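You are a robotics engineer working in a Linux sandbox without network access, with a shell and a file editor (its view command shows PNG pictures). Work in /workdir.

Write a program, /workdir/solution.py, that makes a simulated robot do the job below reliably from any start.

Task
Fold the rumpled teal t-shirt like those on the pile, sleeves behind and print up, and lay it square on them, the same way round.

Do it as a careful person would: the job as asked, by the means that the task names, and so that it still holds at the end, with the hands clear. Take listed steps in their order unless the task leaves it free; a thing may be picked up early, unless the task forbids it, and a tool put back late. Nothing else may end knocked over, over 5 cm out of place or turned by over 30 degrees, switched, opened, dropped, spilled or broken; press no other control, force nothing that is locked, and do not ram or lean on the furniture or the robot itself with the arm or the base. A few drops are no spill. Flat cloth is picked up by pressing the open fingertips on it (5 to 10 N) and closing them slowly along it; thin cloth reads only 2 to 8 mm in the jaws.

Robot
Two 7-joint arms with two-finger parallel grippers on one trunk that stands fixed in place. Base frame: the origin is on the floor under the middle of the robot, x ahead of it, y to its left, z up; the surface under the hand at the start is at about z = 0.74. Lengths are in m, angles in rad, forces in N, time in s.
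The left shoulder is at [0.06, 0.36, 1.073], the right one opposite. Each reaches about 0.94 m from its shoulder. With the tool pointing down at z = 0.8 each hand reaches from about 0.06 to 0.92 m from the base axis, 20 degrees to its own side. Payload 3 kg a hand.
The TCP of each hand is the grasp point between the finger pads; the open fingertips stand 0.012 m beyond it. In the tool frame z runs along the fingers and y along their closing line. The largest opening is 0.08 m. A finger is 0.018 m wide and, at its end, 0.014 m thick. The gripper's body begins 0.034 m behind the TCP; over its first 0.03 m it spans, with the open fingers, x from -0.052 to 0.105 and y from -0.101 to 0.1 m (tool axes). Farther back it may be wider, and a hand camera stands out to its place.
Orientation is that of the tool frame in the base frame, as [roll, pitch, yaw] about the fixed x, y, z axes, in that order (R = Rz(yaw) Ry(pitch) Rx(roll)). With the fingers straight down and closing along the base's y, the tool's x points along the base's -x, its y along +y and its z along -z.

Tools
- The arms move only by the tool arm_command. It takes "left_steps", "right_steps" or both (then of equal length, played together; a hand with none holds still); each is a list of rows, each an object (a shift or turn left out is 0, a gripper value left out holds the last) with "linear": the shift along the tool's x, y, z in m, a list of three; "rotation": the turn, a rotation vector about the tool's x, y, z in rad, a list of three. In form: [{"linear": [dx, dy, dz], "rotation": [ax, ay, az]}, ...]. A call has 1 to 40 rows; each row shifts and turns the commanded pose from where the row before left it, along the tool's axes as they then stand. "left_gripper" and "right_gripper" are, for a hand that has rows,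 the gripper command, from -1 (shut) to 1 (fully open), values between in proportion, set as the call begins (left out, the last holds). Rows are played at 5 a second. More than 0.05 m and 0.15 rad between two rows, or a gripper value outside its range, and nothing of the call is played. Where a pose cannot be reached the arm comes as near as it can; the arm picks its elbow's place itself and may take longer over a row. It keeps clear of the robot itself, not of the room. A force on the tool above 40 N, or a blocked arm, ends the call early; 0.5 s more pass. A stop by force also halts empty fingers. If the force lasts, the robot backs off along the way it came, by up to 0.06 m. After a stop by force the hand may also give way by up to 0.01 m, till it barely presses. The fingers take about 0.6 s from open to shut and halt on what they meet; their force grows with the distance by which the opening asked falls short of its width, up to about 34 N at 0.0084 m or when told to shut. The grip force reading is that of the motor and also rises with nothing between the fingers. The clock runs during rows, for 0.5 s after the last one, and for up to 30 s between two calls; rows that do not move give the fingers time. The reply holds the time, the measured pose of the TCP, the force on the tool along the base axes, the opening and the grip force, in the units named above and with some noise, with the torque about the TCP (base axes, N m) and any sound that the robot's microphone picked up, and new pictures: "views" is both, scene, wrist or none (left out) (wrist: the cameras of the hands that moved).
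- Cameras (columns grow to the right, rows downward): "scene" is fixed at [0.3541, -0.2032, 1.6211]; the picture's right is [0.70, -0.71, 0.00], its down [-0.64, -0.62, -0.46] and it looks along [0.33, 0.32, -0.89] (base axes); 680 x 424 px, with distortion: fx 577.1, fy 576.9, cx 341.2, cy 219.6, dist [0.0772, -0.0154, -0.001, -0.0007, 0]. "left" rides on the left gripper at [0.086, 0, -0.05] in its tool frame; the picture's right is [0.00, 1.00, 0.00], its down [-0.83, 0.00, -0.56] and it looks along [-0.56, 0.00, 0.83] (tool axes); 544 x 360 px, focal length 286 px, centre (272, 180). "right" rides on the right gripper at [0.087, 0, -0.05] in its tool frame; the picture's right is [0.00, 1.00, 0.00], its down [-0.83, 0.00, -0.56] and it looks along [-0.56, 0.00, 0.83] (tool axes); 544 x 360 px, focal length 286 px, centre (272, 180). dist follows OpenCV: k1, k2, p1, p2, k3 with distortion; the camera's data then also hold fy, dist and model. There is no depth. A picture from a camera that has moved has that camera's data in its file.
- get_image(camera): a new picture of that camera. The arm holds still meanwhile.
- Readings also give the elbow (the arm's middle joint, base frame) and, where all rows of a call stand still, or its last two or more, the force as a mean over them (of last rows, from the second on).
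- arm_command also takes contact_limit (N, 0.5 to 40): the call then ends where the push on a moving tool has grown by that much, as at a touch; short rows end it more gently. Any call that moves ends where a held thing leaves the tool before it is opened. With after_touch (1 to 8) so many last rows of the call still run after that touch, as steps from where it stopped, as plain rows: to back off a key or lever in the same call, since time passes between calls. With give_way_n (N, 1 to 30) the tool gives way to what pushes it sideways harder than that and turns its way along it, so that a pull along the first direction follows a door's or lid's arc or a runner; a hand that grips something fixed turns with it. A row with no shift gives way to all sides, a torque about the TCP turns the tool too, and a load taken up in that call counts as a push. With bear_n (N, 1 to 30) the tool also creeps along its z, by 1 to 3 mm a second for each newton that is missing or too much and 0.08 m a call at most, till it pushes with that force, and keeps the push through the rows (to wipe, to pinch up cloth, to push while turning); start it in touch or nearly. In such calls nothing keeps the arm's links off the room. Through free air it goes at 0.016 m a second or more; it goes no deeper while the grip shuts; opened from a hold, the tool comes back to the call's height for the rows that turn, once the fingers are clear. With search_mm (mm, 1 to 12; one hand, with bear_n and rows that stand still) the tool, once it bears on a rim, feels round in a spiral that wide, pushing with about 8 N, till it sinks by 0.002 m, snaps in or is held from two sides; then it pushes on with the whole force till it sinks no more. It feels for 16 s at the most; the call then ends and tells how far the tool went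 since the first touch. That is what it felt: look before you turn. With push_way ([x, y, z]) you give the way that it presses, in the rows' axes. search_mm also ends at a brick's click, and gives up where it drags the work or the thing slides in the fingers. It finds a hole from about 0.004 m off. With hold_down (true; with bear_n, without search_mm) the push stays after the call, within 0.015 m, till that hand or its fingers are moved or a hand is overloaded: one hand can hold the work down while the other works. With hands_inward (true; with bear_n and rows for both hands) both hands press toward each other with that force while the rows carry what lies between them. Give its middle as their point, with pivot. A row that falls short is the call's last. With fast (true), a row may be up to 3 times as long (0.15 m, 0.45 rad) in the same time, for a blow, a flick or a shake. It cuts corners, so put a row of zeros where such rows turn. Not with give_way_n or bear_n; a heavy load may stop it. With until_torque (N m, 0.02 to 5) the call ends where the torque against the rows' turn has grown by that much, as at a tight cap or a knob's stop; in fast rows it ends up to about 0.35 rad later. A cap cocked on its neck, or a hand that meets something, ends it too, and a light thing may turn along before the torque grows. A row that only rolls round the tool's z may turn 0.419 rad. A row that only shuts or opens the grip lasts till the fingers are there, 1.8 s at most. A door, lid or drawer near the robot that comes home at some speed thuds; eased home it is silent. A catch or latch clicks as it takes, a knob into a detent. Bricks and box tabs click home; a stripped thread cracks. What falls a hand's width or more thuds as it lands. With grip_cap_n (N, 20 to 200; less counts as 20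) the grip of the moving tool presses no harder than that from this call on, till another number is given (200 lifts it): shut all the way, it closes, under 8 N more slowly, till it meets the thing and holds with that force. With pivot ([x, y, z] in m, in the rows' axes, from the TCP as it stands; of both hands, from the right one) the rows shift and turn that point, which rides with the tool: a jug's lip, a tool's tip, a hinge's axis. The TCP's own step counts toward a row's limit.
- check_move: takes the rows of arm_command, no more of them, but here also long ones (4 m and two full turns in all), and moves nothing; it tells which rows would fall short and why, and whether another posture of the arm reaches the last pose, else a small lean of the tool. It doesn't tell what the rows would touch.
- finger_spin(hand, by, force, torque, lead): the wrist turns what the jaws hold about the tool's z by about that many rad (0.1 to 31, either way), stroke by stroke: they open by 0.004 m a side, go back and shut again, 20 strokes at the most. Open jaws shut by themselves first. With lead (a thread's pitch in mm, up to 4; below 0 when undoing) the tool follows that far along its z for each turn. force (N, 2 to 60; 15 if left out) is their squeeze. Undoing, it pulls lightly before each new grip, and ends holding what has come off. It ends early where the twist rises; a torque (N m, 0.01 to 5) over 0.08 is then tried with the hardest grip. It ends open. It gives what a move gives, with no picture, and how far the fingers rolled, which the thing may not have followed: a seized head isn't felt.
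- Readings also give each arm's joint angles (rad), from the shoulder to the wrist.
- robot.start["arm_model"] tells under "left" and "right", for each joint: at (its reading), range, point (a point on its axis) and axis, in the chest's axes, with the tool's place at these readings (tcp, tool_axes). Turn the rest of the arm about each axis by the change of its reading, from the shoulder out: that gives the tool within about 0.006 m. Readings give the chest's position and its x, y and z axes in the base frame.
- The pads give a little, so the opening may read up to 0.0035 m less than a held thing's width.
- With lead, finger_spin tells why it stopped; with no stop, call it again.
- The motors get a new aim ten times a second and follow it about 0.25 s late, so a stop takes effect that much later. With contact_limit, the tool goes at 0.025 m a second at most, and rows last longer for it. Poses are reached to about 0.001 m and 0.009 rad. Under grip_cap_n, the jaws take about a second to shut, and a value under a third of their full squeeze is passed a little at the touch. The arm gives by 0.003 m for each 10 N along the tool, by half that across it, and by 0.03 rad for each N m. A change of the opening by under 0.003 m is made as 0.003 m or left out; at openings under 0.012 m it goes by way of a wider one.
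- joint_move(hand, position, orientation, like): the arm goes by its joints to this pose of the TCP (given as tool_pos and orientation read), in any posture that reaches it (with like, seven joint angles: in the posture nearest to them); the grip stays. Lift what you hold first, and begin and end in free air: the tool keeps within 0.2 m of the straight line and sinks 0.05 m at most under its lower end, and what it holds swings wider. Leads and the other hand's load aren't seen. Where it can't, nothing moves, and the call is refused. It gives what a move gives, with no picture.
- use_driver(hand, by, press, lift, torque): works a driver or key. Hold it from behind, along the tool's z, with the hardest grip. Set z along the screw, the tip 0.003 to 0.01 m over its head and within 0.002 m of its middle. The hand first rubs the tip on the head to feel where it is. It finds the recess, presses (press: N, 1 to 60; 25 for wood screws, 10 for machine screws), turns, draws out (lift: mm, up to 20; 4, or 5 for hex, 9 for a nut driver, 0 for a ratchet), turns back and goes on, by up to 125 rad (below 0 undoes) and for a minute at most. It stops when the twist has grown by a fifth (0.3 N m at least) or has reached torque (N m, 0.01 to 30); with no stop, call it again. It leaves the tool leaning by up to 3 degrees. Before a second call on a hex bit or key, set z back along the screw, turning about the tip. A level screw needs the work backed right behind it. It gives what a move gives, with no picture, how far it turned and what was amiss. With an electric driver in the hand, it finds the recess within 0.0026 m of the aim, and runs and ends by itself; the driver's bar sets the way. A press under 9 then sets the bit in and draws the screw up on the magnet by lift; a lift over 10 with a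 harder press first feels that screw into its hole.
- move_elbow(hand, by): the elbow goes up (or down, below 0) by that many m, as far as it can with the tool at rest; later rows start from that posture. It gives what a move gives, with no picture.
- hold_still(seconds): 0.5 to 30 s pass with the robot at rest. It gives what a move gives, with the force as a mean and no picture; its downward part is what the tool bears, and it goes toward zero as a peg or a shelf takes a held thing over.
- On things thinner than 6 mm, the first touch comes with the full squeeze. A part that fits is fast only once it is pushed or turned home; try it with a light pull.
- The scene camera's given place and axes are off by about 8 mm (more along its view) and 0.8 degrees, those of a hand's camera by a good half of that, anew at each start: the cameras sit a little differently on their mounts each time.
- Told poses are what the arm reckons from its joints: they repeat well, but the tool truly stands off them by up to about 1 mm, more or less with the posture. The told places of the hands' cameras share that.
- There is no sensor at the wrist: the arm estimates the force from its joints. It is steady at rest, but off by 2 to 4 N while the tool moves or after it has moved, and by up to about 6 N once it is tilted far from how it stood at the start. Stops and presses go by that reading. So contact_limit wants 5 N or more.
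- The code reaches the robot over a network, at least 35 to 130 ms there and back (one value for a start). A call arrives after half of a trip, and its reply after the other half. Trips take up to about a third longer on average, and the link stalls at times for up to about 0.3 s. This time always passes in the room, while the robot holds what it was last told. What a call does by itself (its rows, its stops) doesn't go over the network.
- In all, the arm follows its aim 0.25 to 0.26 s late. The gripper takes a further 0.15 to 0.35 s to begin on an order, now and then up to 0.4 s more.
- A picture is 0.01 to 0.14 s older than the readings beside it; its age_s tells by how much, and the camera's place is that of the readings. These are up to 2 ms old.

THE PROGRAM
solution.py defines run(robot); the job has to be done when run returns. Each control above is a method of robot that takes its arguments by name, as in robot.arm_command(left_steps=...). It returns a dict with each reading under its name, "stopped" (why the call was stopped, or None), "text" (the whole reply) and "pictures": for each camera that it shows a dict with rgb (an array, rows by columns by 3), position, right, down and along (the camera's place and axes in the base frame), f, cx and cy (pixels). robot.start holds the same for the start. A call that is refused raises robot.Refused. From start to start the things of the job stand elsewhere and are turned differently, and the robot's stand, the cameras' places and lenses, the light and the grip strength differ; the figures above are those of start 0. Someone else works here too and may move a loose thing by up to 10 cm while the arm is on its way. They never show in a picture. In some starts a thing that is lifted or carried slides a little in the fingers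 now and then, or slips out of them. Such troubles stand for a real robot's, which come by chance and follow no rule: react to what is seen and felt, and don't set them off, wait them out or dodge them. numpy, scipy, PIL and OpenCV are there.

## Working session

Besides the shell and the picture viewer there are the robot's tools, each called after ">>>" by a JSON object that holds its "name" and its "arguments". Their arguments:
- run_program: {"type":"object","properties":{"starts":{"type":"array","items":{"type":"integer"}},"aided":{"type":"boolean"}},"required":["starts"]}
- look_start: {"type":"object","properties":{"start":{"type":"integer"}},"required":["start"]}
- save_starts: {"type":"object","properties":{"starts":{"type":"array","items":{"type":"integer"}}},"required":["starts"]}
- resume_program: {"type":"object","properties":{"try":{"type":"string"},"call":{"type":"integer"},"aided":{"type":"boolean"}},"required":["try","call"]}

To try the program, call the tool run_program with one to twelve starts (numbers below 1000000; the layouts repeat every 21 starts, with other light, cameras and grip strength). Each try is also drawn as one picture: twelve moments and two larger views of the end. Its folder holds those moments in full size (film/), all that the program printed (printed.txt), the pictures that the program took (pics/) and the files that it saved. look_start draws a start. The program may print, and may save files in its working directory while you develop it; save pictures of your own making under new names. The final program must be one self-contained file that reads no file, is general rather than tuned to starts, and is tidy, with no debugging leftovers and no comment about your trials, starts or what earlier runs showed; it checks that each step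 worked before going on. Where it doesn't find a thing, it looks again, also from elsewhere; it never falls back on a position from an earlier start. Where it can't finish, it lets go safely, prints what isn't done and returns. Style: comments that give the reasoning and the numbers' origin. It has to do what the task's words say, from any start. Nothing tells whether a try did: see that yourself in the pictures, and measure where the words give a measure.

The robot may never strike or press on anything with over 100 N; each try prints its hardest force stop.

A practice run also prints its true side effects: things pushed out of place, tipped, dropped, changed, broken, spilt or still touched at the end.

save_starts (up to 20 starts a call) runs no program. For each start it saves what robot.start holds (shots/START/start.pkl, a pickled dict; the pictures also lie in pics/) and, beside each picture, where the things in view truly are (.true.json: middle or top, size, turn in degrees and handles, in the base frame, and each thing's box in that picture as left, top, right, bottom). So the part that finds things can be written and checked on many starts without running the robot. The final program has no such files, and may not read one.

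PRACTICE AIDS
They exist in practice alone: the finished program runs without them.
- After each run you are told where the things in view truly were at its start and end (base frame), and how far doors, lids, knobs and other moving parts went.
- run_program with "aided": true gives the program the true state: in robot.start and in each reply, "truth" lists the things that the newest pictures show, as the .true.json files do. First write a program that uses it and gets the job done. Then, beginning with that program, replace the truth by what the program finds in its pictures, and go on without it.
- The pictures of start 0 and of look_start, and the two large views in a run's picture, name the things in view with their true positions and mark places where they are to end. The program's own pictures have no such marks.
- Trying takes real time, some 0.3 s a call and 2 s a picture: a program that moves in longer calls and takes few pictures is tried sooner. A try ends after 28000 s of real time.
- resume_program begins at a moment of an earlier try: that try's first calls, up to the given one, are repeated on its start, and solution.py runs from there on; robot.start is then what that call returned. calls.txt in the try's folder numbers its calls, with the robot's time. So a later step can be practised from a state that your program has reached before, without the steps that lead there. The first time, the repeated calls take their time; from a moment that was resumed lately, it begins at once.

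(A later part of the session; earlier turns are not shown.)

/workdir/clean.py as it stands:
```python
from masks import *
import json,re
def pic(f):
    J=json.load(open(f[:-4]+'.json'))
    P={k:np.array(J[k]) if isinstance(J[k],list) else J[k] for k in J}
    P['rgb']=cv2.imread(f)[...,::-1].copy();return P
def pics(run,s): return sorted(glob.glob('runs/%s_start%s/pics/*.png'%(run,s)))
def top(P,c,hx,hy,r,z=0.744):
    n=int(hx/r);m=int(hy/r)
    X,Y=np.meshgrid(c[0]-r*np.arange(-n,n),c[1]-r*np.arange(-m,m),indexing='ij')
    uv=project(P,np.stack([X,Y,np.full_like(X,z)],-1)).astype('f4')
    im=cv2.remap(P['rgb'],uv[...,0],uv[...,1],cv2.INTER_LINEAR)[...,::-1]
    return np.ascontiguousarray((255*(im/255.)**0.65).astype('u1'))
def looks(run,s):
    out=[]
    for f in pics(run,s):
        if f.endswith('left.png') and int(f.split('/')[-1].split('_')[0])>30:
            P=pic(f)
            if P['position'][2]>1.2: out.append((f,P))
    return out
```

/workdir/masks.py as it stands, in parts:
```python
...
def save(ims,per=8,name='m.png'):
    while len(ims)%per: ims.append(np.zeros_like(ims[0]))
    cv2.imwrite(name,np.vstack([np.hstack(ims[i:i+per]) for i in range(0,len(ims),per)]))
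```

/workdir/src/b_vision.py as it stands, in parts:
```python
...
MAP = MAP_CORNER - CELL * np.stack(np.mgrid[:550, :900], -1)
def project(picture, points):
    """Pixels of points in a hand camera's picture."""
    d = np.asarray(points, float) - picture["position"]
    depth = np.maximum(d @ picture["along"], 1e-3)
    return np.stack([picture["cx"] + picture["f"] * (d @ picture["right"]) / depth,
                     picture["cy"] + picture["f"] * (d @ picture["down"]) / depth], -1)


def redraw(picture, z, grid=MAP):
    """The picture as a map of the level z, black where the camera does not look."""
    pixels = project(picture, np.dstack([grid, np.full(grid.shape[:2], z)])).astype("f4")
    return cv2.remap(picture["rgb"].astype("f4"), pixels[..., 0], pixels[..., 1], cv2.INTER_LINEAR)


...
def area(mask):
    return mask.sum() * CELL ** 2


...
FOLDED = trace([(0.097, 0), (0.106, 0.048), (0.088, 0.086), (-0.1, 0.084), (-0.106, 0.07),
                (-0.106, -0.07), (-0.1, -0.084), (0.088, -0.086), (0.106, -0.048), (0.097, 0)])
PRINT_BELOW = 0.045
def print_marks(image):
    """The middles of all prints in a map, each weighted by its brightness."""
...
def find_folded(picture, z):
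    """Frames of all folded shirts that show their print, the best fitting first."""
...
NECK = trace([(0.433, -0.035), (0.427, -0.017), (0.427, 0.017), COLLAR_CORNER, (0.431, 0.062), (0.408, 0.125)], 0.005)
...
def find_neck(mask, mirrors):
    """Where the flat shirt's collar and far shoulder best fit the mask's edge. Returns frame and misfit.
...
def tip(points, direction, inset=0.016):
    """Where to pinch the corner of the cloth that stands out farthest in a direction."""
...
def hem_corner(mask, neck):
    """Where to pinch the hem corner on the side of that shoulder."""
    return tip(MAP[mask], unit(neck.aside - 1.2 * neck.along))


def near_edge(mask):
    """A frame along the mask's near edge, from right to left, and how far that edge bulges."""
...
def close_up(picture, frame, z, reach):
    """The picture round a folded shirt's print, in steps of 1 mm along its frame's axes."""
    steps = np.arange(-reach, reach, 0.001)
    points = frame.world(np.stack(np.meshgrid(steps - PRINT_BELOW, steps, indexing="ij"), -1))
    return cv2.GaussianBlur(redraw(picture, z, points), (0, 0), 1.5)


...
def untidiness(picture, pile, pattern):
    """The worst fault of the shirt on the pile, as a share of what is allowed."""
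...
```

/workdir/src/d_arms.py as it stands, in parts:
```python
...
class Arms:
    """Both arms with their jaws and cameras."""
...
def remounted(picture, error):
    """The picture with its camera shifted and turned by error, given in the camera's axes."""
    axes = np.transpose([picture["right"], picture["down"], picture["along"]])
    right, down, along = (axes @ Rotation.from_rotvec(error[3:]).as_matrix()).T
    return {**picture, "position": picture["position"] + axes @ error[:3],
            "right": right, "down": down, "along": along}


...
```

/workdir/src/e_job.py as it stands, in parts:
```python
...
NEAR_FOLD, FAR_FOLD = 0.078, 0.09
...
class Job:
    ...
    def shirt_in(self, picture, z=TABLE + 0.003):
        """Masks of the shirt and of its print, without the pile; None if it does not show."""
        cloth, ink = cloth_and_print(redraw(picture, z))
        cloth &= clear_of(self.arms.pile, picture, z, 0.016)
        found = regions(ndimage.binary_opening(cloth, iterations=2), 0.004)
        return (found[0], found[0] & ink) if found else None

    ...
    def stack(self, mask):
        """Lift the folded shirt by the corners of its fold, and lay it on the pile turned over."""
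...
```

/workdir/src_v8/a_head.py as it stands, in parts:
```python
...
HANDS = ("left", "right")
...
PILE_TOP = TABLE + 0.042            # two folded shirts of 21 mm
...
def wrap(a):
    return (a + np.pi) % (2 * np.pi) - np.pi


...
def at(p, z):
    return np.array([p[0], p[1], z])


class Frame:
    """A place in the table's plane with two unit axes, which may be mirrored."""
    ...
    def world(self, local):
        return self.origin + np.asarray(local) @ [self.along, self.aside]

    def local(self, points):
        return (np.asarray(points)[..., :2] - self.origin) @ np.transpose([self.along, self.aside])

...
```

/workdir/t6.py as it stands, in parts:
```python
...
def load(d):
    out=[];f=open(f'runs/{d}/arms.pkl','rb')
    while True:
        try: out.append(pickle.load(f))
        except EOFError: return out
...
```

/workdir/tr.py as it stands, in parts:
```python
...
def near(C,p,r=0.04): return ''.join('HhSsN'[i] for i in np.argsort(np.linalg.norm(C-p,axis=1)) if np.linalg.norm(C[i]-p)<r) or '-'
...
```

View /workdir/m.png

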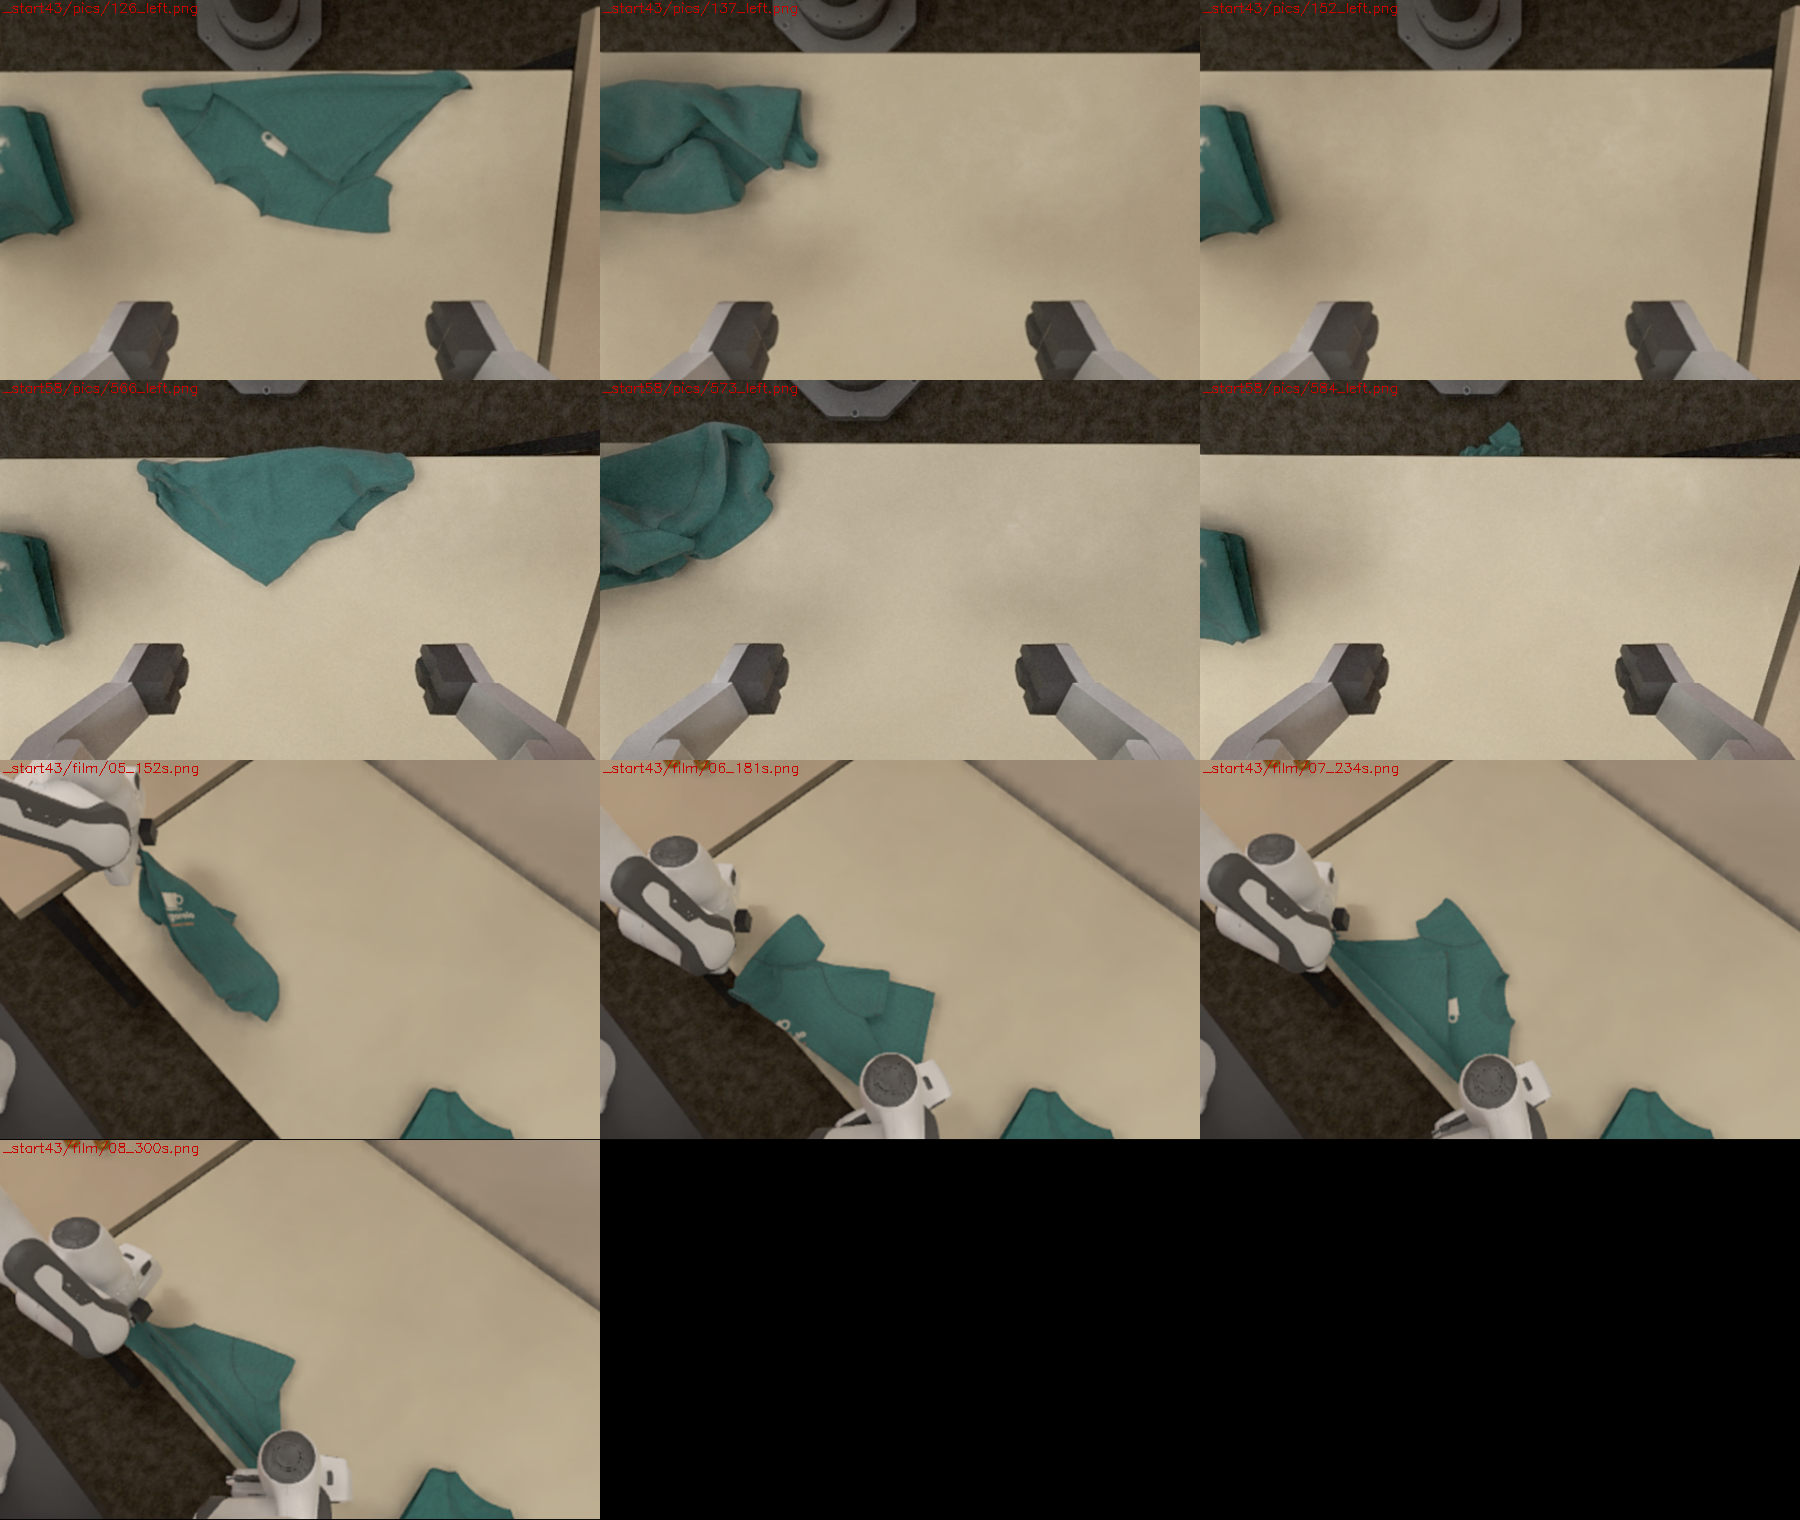

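```bash
cd /workdir; cat >> clean.py <<'E'
def num(f): return int(f.split('/')[-1].split('_')[0])
def mounts(run,s):
    F=pics(run,s);first=looks(run,s)[0][0]
    pile=[p for f in F[3:5][::-1] for p in find_folded(pic(f),PILE_TOP-0.005)][0]
    mark=at(pile.world((-PRINT_BELOW,0)),PILE_TOP-0.005);out={}
    for hand in HANDS:
        pictures,pixels=[],[]
        L=[f for f in F[5:] if f.endswith(hand+'.png') and num(f)<num(first)]
        if hand=='right': L=L[:-3]
        for f in L:
            P=pic(f);marks=[m for m in print_marks(redraw(P,mark[2])) if np.linalg.norm(m-mark[:2])<0.05]
            if marks: pictures.append(P);pixels.append(project(P,at(marks[0],mark[2])))
        def misfit(x):
            seen=[project(remounted(p,x[:6]),mark+x[6:])-pixel for p,pixel in zip(pictures,pixels)]
            return np.r_[np.ravel(seen)/0.5,x/np.repeat([0.004,0.007,0.05],3)]
        out[hand]=least_squares(misfit,np.zeros(9),loss="soft_l1",f_scale=2,x_scale=0.005).x[:6]
    return out
E
cat > rp.py <<'E'
from clean import *
run=sys.argv[1];R={}
for s in sys.argv[3:]:
    M=mounts(run,s);F=pics(run,s);j=Job.__new__(Job);j.arms=Arms.__new__(Arms);j.misses=0;rows=[];pile=None
    for f,P in looks(run,s):
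        g=F[F.index(f)-1]
        if g.endswith('right.png'):
            r=find_folded(remounted(pic(g),M['right']),PILE_TOP-0.005)
            r=[p for p in r if pile is None or np.linalg.norm(p.origin-pile.origin)<0.3]
            if r: pile=r[0]
        j.arms.pile=pile;P=remounted(P,M['left']);seen=j.shirt_in(P)
        if not seen: continue
        mask,ink=seen;neck,mis=find_neck(mask,(1,-1))
        rows.append(dict(n=num(f),P=P,mask=np.packbits(mask),ink=area(ink),neck=(neck.origin,neck.heading,neck.mirror),mis=mis,pile=(pile.origin,pile.heading)))
    R[s]=dict(M=M,rows=rows)
pickle.dump(R,open(sys.argv[2],'wb'))
E
export OMP_NUM_THREADS=1; time (python3 rp.py 032 r1.pkl 43 58 44 47 51 70 & python3 rp.py 032 r2.pkl 53 42 45 54 59 62; wait)
cat > rq.py <<'E'
from clean import *
R={**pickle.load(open('r1.pkl','rb')),**pickle.load(open('r2.pkl','rb'))}
def row(s,n):
    r=[r for r in R[str(s)]['rows'] if r['n']==n][0];return r,np.unpackbits(r['mask']).reshape(550,900).astype(bool),Frame(*r['neck'])
E
python3 - <<'E'
import os;os.chdir('/workdir')
from rq import *
T={58:[119,150,218,255,290,324,394,425,520,547],44:[122,158,236,266,334,383,410,488,595,631,662,774],47:[96,138],53:[505,539,783],42:[123,302,480],45:[144,179,370,385],51:[328],54:[147,179,260,291,490],59:[373],62:[127,160,225,581],70:[119,305,337]}
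for s,ns in T.items():
    print(s,np.round(R[str(s)]['M']['left']*1000,1))
    for n in ns:
        r,mask,neck=row(s,n);near,bulge=near_edge(mask);points=MAP[mask]
        sleeve=tip(points[near.local(points)[:,0]>0.5*near.local(points)[:,0].max()],near.aside,0.016);corner=hem_corner(mask,near)
        c,so,co=near.local([neck.world((0.427,0)),sleeve,corner])[:,1];d=np.linalg.norm(sleeve-corner);tw=wrap(neck.heading-near.heading)
        why=''.join(k for k,b in zip('MSCDBKT',(r['mis']>0.0065,so<=0.255,abs(co-0.22)>=0.035,d<=0.27,bulge>=0.015,abs(c-NEAR_FOLD)>=0.02,abs(tw)>=0.25)) if b)
        print('  %d mis %.4f collar %.3f sleeve %.3f corner %.3f d %.3f bulge %.3f twist %.2f nearx %.3f head %.2f ink %.4f %s'%(n,r['mis'],c,so,co,d,bulge,tw,near.origin[0],near.heading-np.pi/2,r['ink'],why))
ims=[]
for s,n in ((53,303),(53,319),(53,342),(53,360),(53,385),(53,403),(59,199),(59,215),(59,242),(59,261),(59,322),(59,336),(53,752),(53,766),(58,102),(58,119),(51,294),(51,310),(70,257),(70,272),(62,408),(62,423),(45,341),(45,358)):
    r,mask,neck=row(s,n);c=MAP[mask];c=(c.min(0)+c.max(0))/2;rr=0.0013
    im=top(r['P'],c,0.2,0.31,rr);g=im.astype('f4');im=np.clip(g+2.0*(cv2.GaussianBlur(g,(0,0),1.2)-cv2.GaussianBlur(g,(0,0),6)),0,255).astype('u1')
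    for q in (neck.world((0.411,0.082)),hem_corner(mask,neck)): cv2.circle(im,(int(im.shape[1]/2+(c[1]-q[1])/rr),int(im.shape[0]/2+(c[0]-q[0])/rr)),3,(0,0,255),-1)
    cv2.putText(im,'%s/%s %.4f'%(s,n,r['mis']),(3,14),0,0.55,(0,0,200),1);ims.append(im)
save(ims,4)
E
```

```text
58 [ 0.4  1.1  0.6  2.2  0.7 -2.5]
  119 mis 0.0055 collar 0.050 sleeve 0.270 corner 0.200 d 0.311 bulge 0.006 twist 0.13 nearx 0.514 head 0.08 ink 0.0000 K
  150 mis 0.0032 collar 0.056 sleeve 0.278 corner 0.231 d 0.285 bulge 0.004 twist 0.11 nearx 0.473 head -0.04 ink 0.0000 K
  218 mis 0.0034 collar 0.055 sleeve 0.284 corner 0.200 d 0.297 bulge 0.011 twist -0.03 nearx 0.446 head -0.09 ink 0.0000 K
  255 mis 0.0041 collar 0.065 sleeve 0.277 corner 0.227 d 0.270 bulge 0.003 twist -0.14 nearx 0.467 head -0.04 ink 0.0000 D
  290 mis 0.0028 collar 0.052 sleeve 0.280 corner 0.220 d 0.303 bulge 0.017 twist 0.06 nearx 0.475 head -0.04 ink 0.0000 BK
  324 mis 0.0054 collar 0.057 sleeve 0.271 corner 0.246 d 0.275 bulge 0.006 twist 0.06 nearx 0.469 head -0.04 ink 0.0000 K
  394 mis 0.0030 collar 0.043 sleeve 0.270 corner 0.212 d 0.282 bulge 0.003 twist 0.00 nearx 0.497 head 0.06 ink 0.0000 K
  425 mis 0.0060 collar 0.137 sleeve 0.203 corner 0.220 d 0.182 bulge 0.013 twist -0.77 nearx 0.492 head 0.01 ink 0.0000 SDKT
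  520 mis 0.0038 collar 0.057 sleeve 0.271 corner 0.195 d 0.297 bulge 0.005 twist -0.06 nearx 0.480 head -0.01 ink 0.0000 K
  547 mis 0.0070 collar 0.051 sleeve 0.192 corner 0.188 d 0.227 bulge 0.014 twist -0.24 nearx 0.500 head 0.03 ink 0.0000 MSDK
44 [ 1.1 -1.1 -1.9  2.4  2.  -3.1]
  122 mis 0.0044 collar 0.050 sleeve 0.288 corner 0.196 d 0.315 bulge 0.013 twist 0.13 nearx 0.479 head 0.14 ink 0.0000 K
  158 mis 0.0035 collar 0.059 sleeve 0.296 corner 0.220 d 0.305 bulge 0.005 twist -0.03 nearx 0.427 head -0.04 ink 0.0000 
  236 mis 0.0030 collar 0.077 sleeve 0.274 corner 0.218 d 0.244 bulge 0.009 twist -0.14 nearx 0.420 head -0.02 ink 0.0000 D
  266 mis 0.0048 collar 0.082 sleeve 0.263 corner 0.212 d 0.238 bulge 0.007 twist -0.28 nearx 0.426 head 0.00 ink 0.0000 DT
  334 mis 0.0025 collar 0.050 sleeve 0.274 corner 0.161 d 0.319 bulge 0.001 twist -0.05 nearx 0.448 head 0.02 ink 0.0000 CK
  383 mis 0.0052 collar 0.069 sleeve 0.278 corner 0.226 d 0.265 bulge 0.003 twist -0.12 nearx 0.418 head -0.03 ink 0.0000 D
  410 mis 0.0059 collar 0.041 sleeve 0.236 corner 0.213 d 0.287 bulge 0.019 twist -0.08 nearx 0.448 head 0.03 ink 0.0000 SBK
  488 mis 0.0032 collar 0.068 sleeve 0.266 corner 0.246 d 0.245 bulge 0.003 twist 0.05 nearx 0.410 head -0.11 ink 0.0000 D
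  595 mis 0.0025 collar 0.039 sleeve 0.277 corner 0.246 d 0.309 bulge 0.008 twist 0.18 nearx 0.413 head -0.02 ink 0.0000 K
  631 mis 0.0055 collar 0.050 sleeve 0.282 corner 0.210 d 0.305 bulge 0.009 twist 0.18 nearx 0.464 head 0.10 ink 0.0000 K
  662 mis 0.0034 collar 0.074 sleeve 0.267 corner 0.226 d 0.247 bulge 0.007 twist -0.18 nearx 0.419 head -0.04 ink 0.0000 D
  774 mis 0.0033 collar 0.067 sleeve 0.290 corner 0.191 d 0.321 bulge 0.002 twist 0.01 nearx 0.453 head 0.02 ink 0.0000 
47 [ 0.9 -3.9  5.3  2.5 -6.4  3. ]
  96 mis 0.0024 collar 0.073 sleeve 0.287 corner 0.271 d 0.286 bulge 0.015 twist 0.13 nearx 0.452 head -0.11 ink 0.0000 C
  138 mis 0.0028 collar 0.064 sleeve 0.276 corner 0.246 d 0.280 bulge 0.011 twist 0.01 nearx 0.466 head -0.07 ink 0.0000 
53 [2.2 2.4 9.4 1.5 0.5 1.7]
  505 mis 0.0035 collar 0.046 sleeve 0.259 corner 0.237 d 0.267 bulge 0.003 twist 0.14 nearx 0.438 head 0.08 ink 0.0000 DK
  539 mis 0.0045 collar 0.059 sleeve 0.274 corner 0.261 d 0.267 bulge 0.003 twist -0.01 nearx 0.396 head -0.03 ink 0.0000 CD
  783 mis 0.0031 collar 0.080 sleeve 0.300 corner 0.221 d 0.295 bulge 0.005 twist -0.01 nearx 0.391 head -0.06 ink 0.0000 
42 [-0.8  0.5 -1.1 -0.6 -0.1 -1.1]
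  123 mis 0.0032 collar 0.078 sleeve 0.264 corner 0.222 d 0.291 bulge 0.004 twist -0.01 nearx 0.437 head -0.03 ink 0.0000 
  302 mis 0.0025 collar 0.084 sleeve 0.299 corner 0.233 d 0.305 bulge 0.004 twist -0.02 nearx 0.444 head 0.06 ink 0.0000 
  480 mis 0.0032 collar 0.085 sleeve 0.267 corner 0.239 d 0.295 bulge 0.004 twist -0.03 nearx 0.437 head -0.03 ink 0.0000 
45 [  0.7   0.9 -11.6 -11.3   2.2   1.8]
  144 mis 0.0053 collar 0.046 sleeve 0.293 corner 0.220 d 0.327 bulge 0.007 twist 0.23 nearx 0.434 head 0.08 ink 0.0000 K
  179 mis 0.0033 collar 0.073 sleeve 0.286 corner 0.224 d 0.293 bulge 0.001 twist 0.00 nearx 0.407 head -0.01 ink 0.0000 
  370 mis 0.0024 collar 0.080 sleeve 0.303 corner 0.229 d 0.307 bulge 0.004 twist -0.07 nearx 0.408 head 0.01 ink 0.0000 
  385 mis 0.0026 collar 0.086 sleeve 0.301 corner 0.217 d 0.311 bulge 0.006 twist -0.09 nearx 0.415 head 0.02 ink 0.0000 
51 [-1.4 -2.3 -3.3  3.6  0.3 -0.8]
  328 mis 0.0036 collar 0.069 sleeve 0.279 corner 0.227 d 0.271 bulge 0.002 twist -0.03 nearx 0.390 head -0.04 ink 0.0000 
54 [-0.2 -1.   0.9  1.8 -2.6  0.4]
  147 mis 0.0043 collar 0.072 sleeve 0.272 corner 0.219 d 0.269 bulge 0.006 twist 0.10 nearx 0.403 head -0.02 ink 0.0000 D
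  179 mis 0.0039 collar 0.068 sleeve 0.298 corner 0.237 d 0.292 bulge 0.005 twist 0.02 nearx 0.374 head -0.06 ink 0.0000 
  260 mis 0.0034 collar 0.054 sleeve 0.264 corner 0.194 d 0.278 bulge 0.008 twist -0.11 nearx 0.418 head 0.04 ink 0.0000 K
  291 mis 0.0039 collar 0.060 sleeve 0.267 corner 0.220 d 0.270 bulge 0.005 twist -0.08 nearx 0.396 head -0.00 ink 0.0000 
  490 mis 0.0032 collar 0.059 sleeve 0.282 corner 0.204 d 0.296 bulge 0.006 twist -0.13 nearx 0.400 head -0.00 ink 0.0000 
59 [-1.8  0.9 -0.7 -5.6 -3.5  0.8]
  373 mis 0.0058 collar 0.076 sleeve 0.268 corner 0.201 d 0.292 bulge 0.003 twist 0.13 nearx 0.409 head 0.07 ink 0.0000 
62 [-0.9 -2.  -1.4  1.2 -1.5 -0.2]
  127 mis 0.0056 collar 0.060 sleeve 0.289 corner 0.160 d 0.323 bulge 0.009 twist 0.06 nearx 0.502 head 0.06 ink 0.0000 C
  160 mis 0.0030 collar 0.060 sleeve 0.288 corner 0.246 d 0.299 bulge 0.006 twist 0.08 nearx 0.484 head -0.00 ink 0.0000 
  225 mis 0.0033 collar 0.074 sleeve 0.297 corner 0.228 d 0.290 bulge 0.003 twist -0.08 nearx 0.485 head -0.03 ink 0.0000 
  581 mis 0.0044 collar 0.076 sleeve 0.298 corner 0.203 d 0.316 bulge 0.006 twist 0.08 nearx 0.501 head 0.07 ink 0.0000 
70 [ -4.2   2.1  -1.  -17.8  -5.3   7.4]
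  119 mis 0.0033 collar 0.067 sleeve 0.292 corner 0.243 d 0.292 bulge 0.003 twist -0.00 nearx 0.400 head -0.01 ink 0.0000 
  305 mis 0.0029 collar 0.073 sleeve 0.308 corner 0.258 d 0.322 bulge 0.002 twist 0.16 nearx 0.401 head -0.01 ink 0.0000 C
  337 mis 0.0028 collar 0.078 sleeve 0.306 corner 0.233 d 0.307 bulge 0.002 twist 0.04 nearx 0.394 head -0.03 ink 0.0000 
real	3m32.868s
user	5m55.788s
sys	0m22.388s
```

View /workdir/m.png

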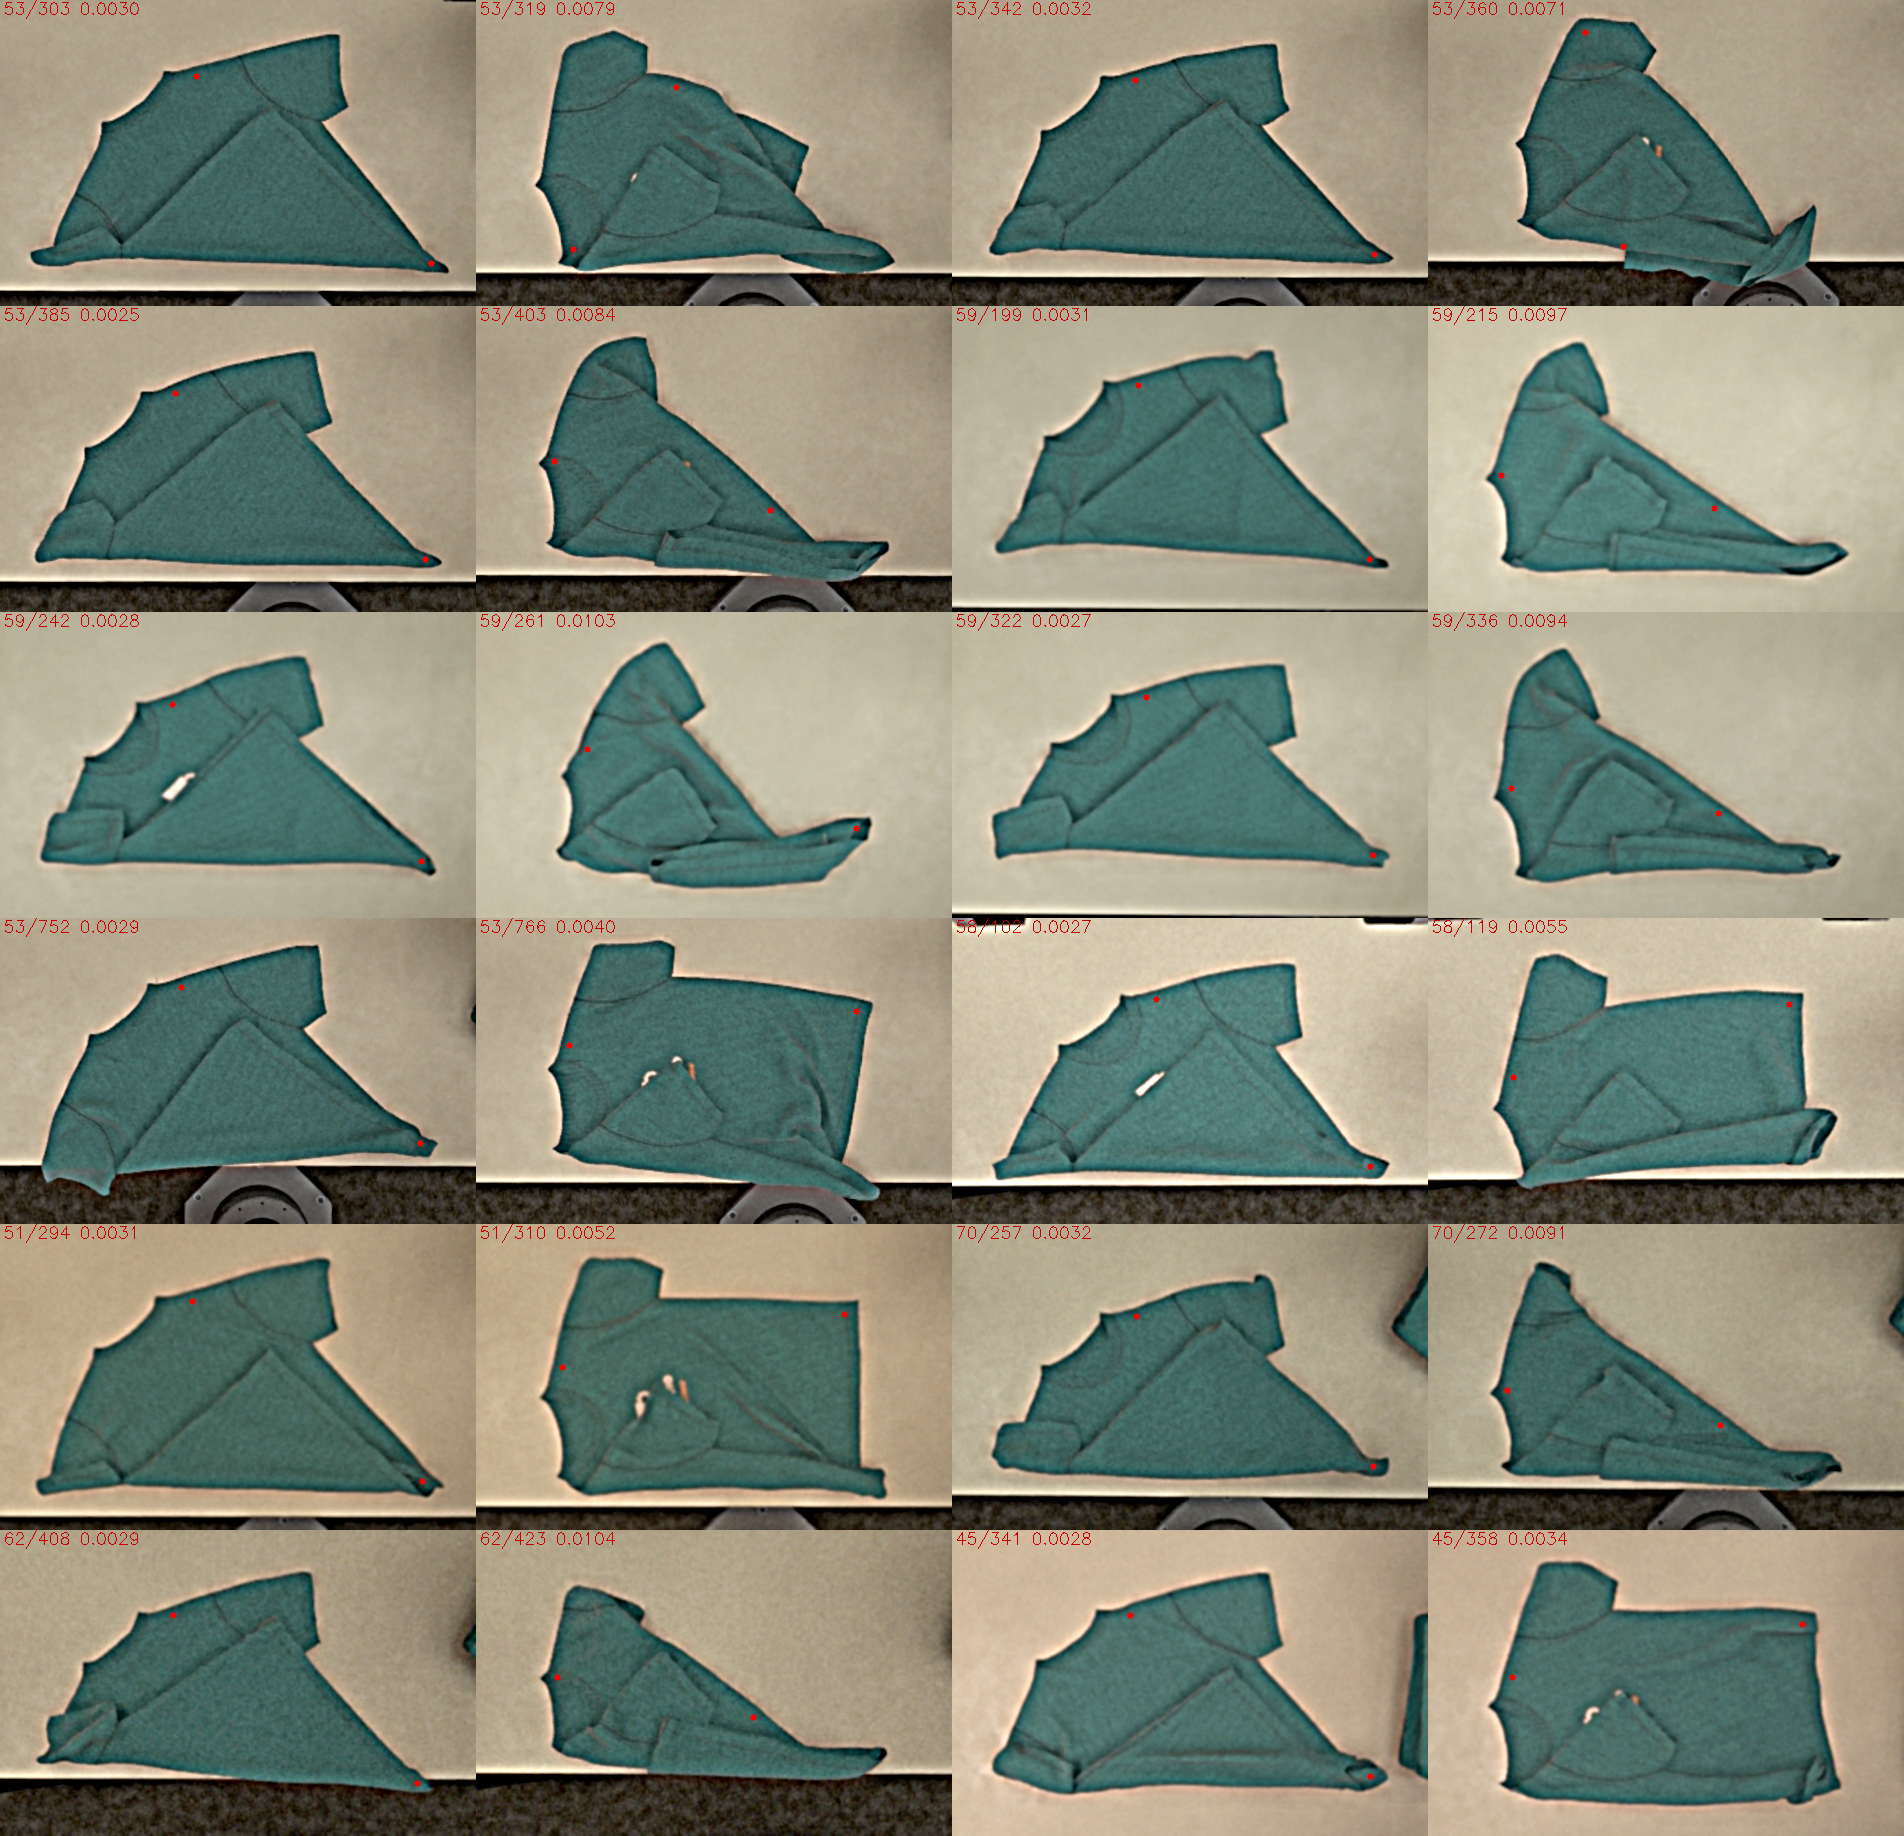

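```bash
cd /workdir; export OMP_NUM_THREADS=1; python3 - <<'E'
import os;os.chdir('/workdir')
from rq import *
ims=[]
for s,n in ((58,102),(58,119),(58,136),(58,150),(58,203),(58,218),(58,234),(58,255),(44,217),(44,236),(44,248),(44,266),(44,612),(44,631),(44,647),(44,662),(42,462),(42,480),(42,285),(42,302),(54,243),(54,260),(54,275),(54,291)):
    r,mask,neck=row(s,n);c=MAP[mask];c=(c.min(0)+c.max(0))/2;rr=0.0013
    im=top(r['P'],c,0.19,0.3,rr);g=im.astype('f4');im=np.clip(g+2.0*(cv2.GaussianBlur(g,(0,0),1.2)-cv2.GaussianBlur(g,(0,0),6)),0,255).astype('u1')
    px=lambda q:(int(im.shape[1]/2+(c[1]-q[1])/rr),int(im.shape[0]/2+(c[0]-q[0])/rr))
    for q in neck.world(NECK): cv2.circle(im,px(q),1,(0,255,255),-1)
    for q in (neck.world((0.411,0.082)),hem_corner(mask,neck)): cv2.circle(im,px(q),3,(0,0,255),-1)
    bx={58:0.525,44:0.465,42:0.465,54:0.43}[s];cv2.line(im,px((bx,1)),px((bx,-1)),(255,0,0),1)
    cv2.putText(im,'%s/%s %.4f'%(s,n,r['mis']),(3,14),0,0.55,(0,0,200),1);ims.append(im)
save(ims,4)
ims=[]
for s,a,b in ((42,157,203),(42,333,368),(42,509,999),(45,211,250),(45,415,999),(54,321,354),(54,519,999),(62,257,310),(70,151,191),(70,365,999),(44,802,999),(53,810,999),(47,167,999),(51,357,999),(59,418,999)):
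    M=R[str(s)]['M'];F=[f for f in pics('032',s) if f.endswith('right.png')]
    first=looks('032',s)[0][0];pf=[f for f in F if num(f)<num(first)][-2];P=remounted(pic(pf),M['right']);p0=find_folded(P,PILE_TOP-0.005)[0];pattern=close_up(P,p0,PILE_TOP-0.005,0.055)
    pile=Frame(*row(s,a)[0]['pile']);F=[f for f in F if a<num(f)<b];prev=a
    for f in F:
        P=remounted(pic(f),M['right'])
        if num(f)-prev>12: break
        prev=num(f);r=find_folded(P,PILE_TOP-0.005)
        if r: pile=r[0]
    u=untidiness(P,pile,pattern);z=PILE_TOP+0.012;rr=0.00085;n=int(0.15/rr);m=int(0.14/rr)
    A,B=np.meshgrid(-rr*np.arange(-n,n),-rr*np.arange(-m,m),indexing='ij')
    im=redraw(P,z,pile.world(np.stack([A,B],-1)))[...,::-1];im=np.ascontiguousarray((255*(im/255.)**0.65).astype('u1'))
    for q in FOLDED: cv2.circle(im,(int(m-q[1]/rr),int(n-q[0]/rr)),1,(0,255,255),-1)
    cv2.putText(im,'%s/%s %.2f'%(s,num(f),u),(3,14),0,0.55,(0,0,200),1);ims.append(im)
save(ims,5,'m1.png')
E
```

```text
(no output)
```

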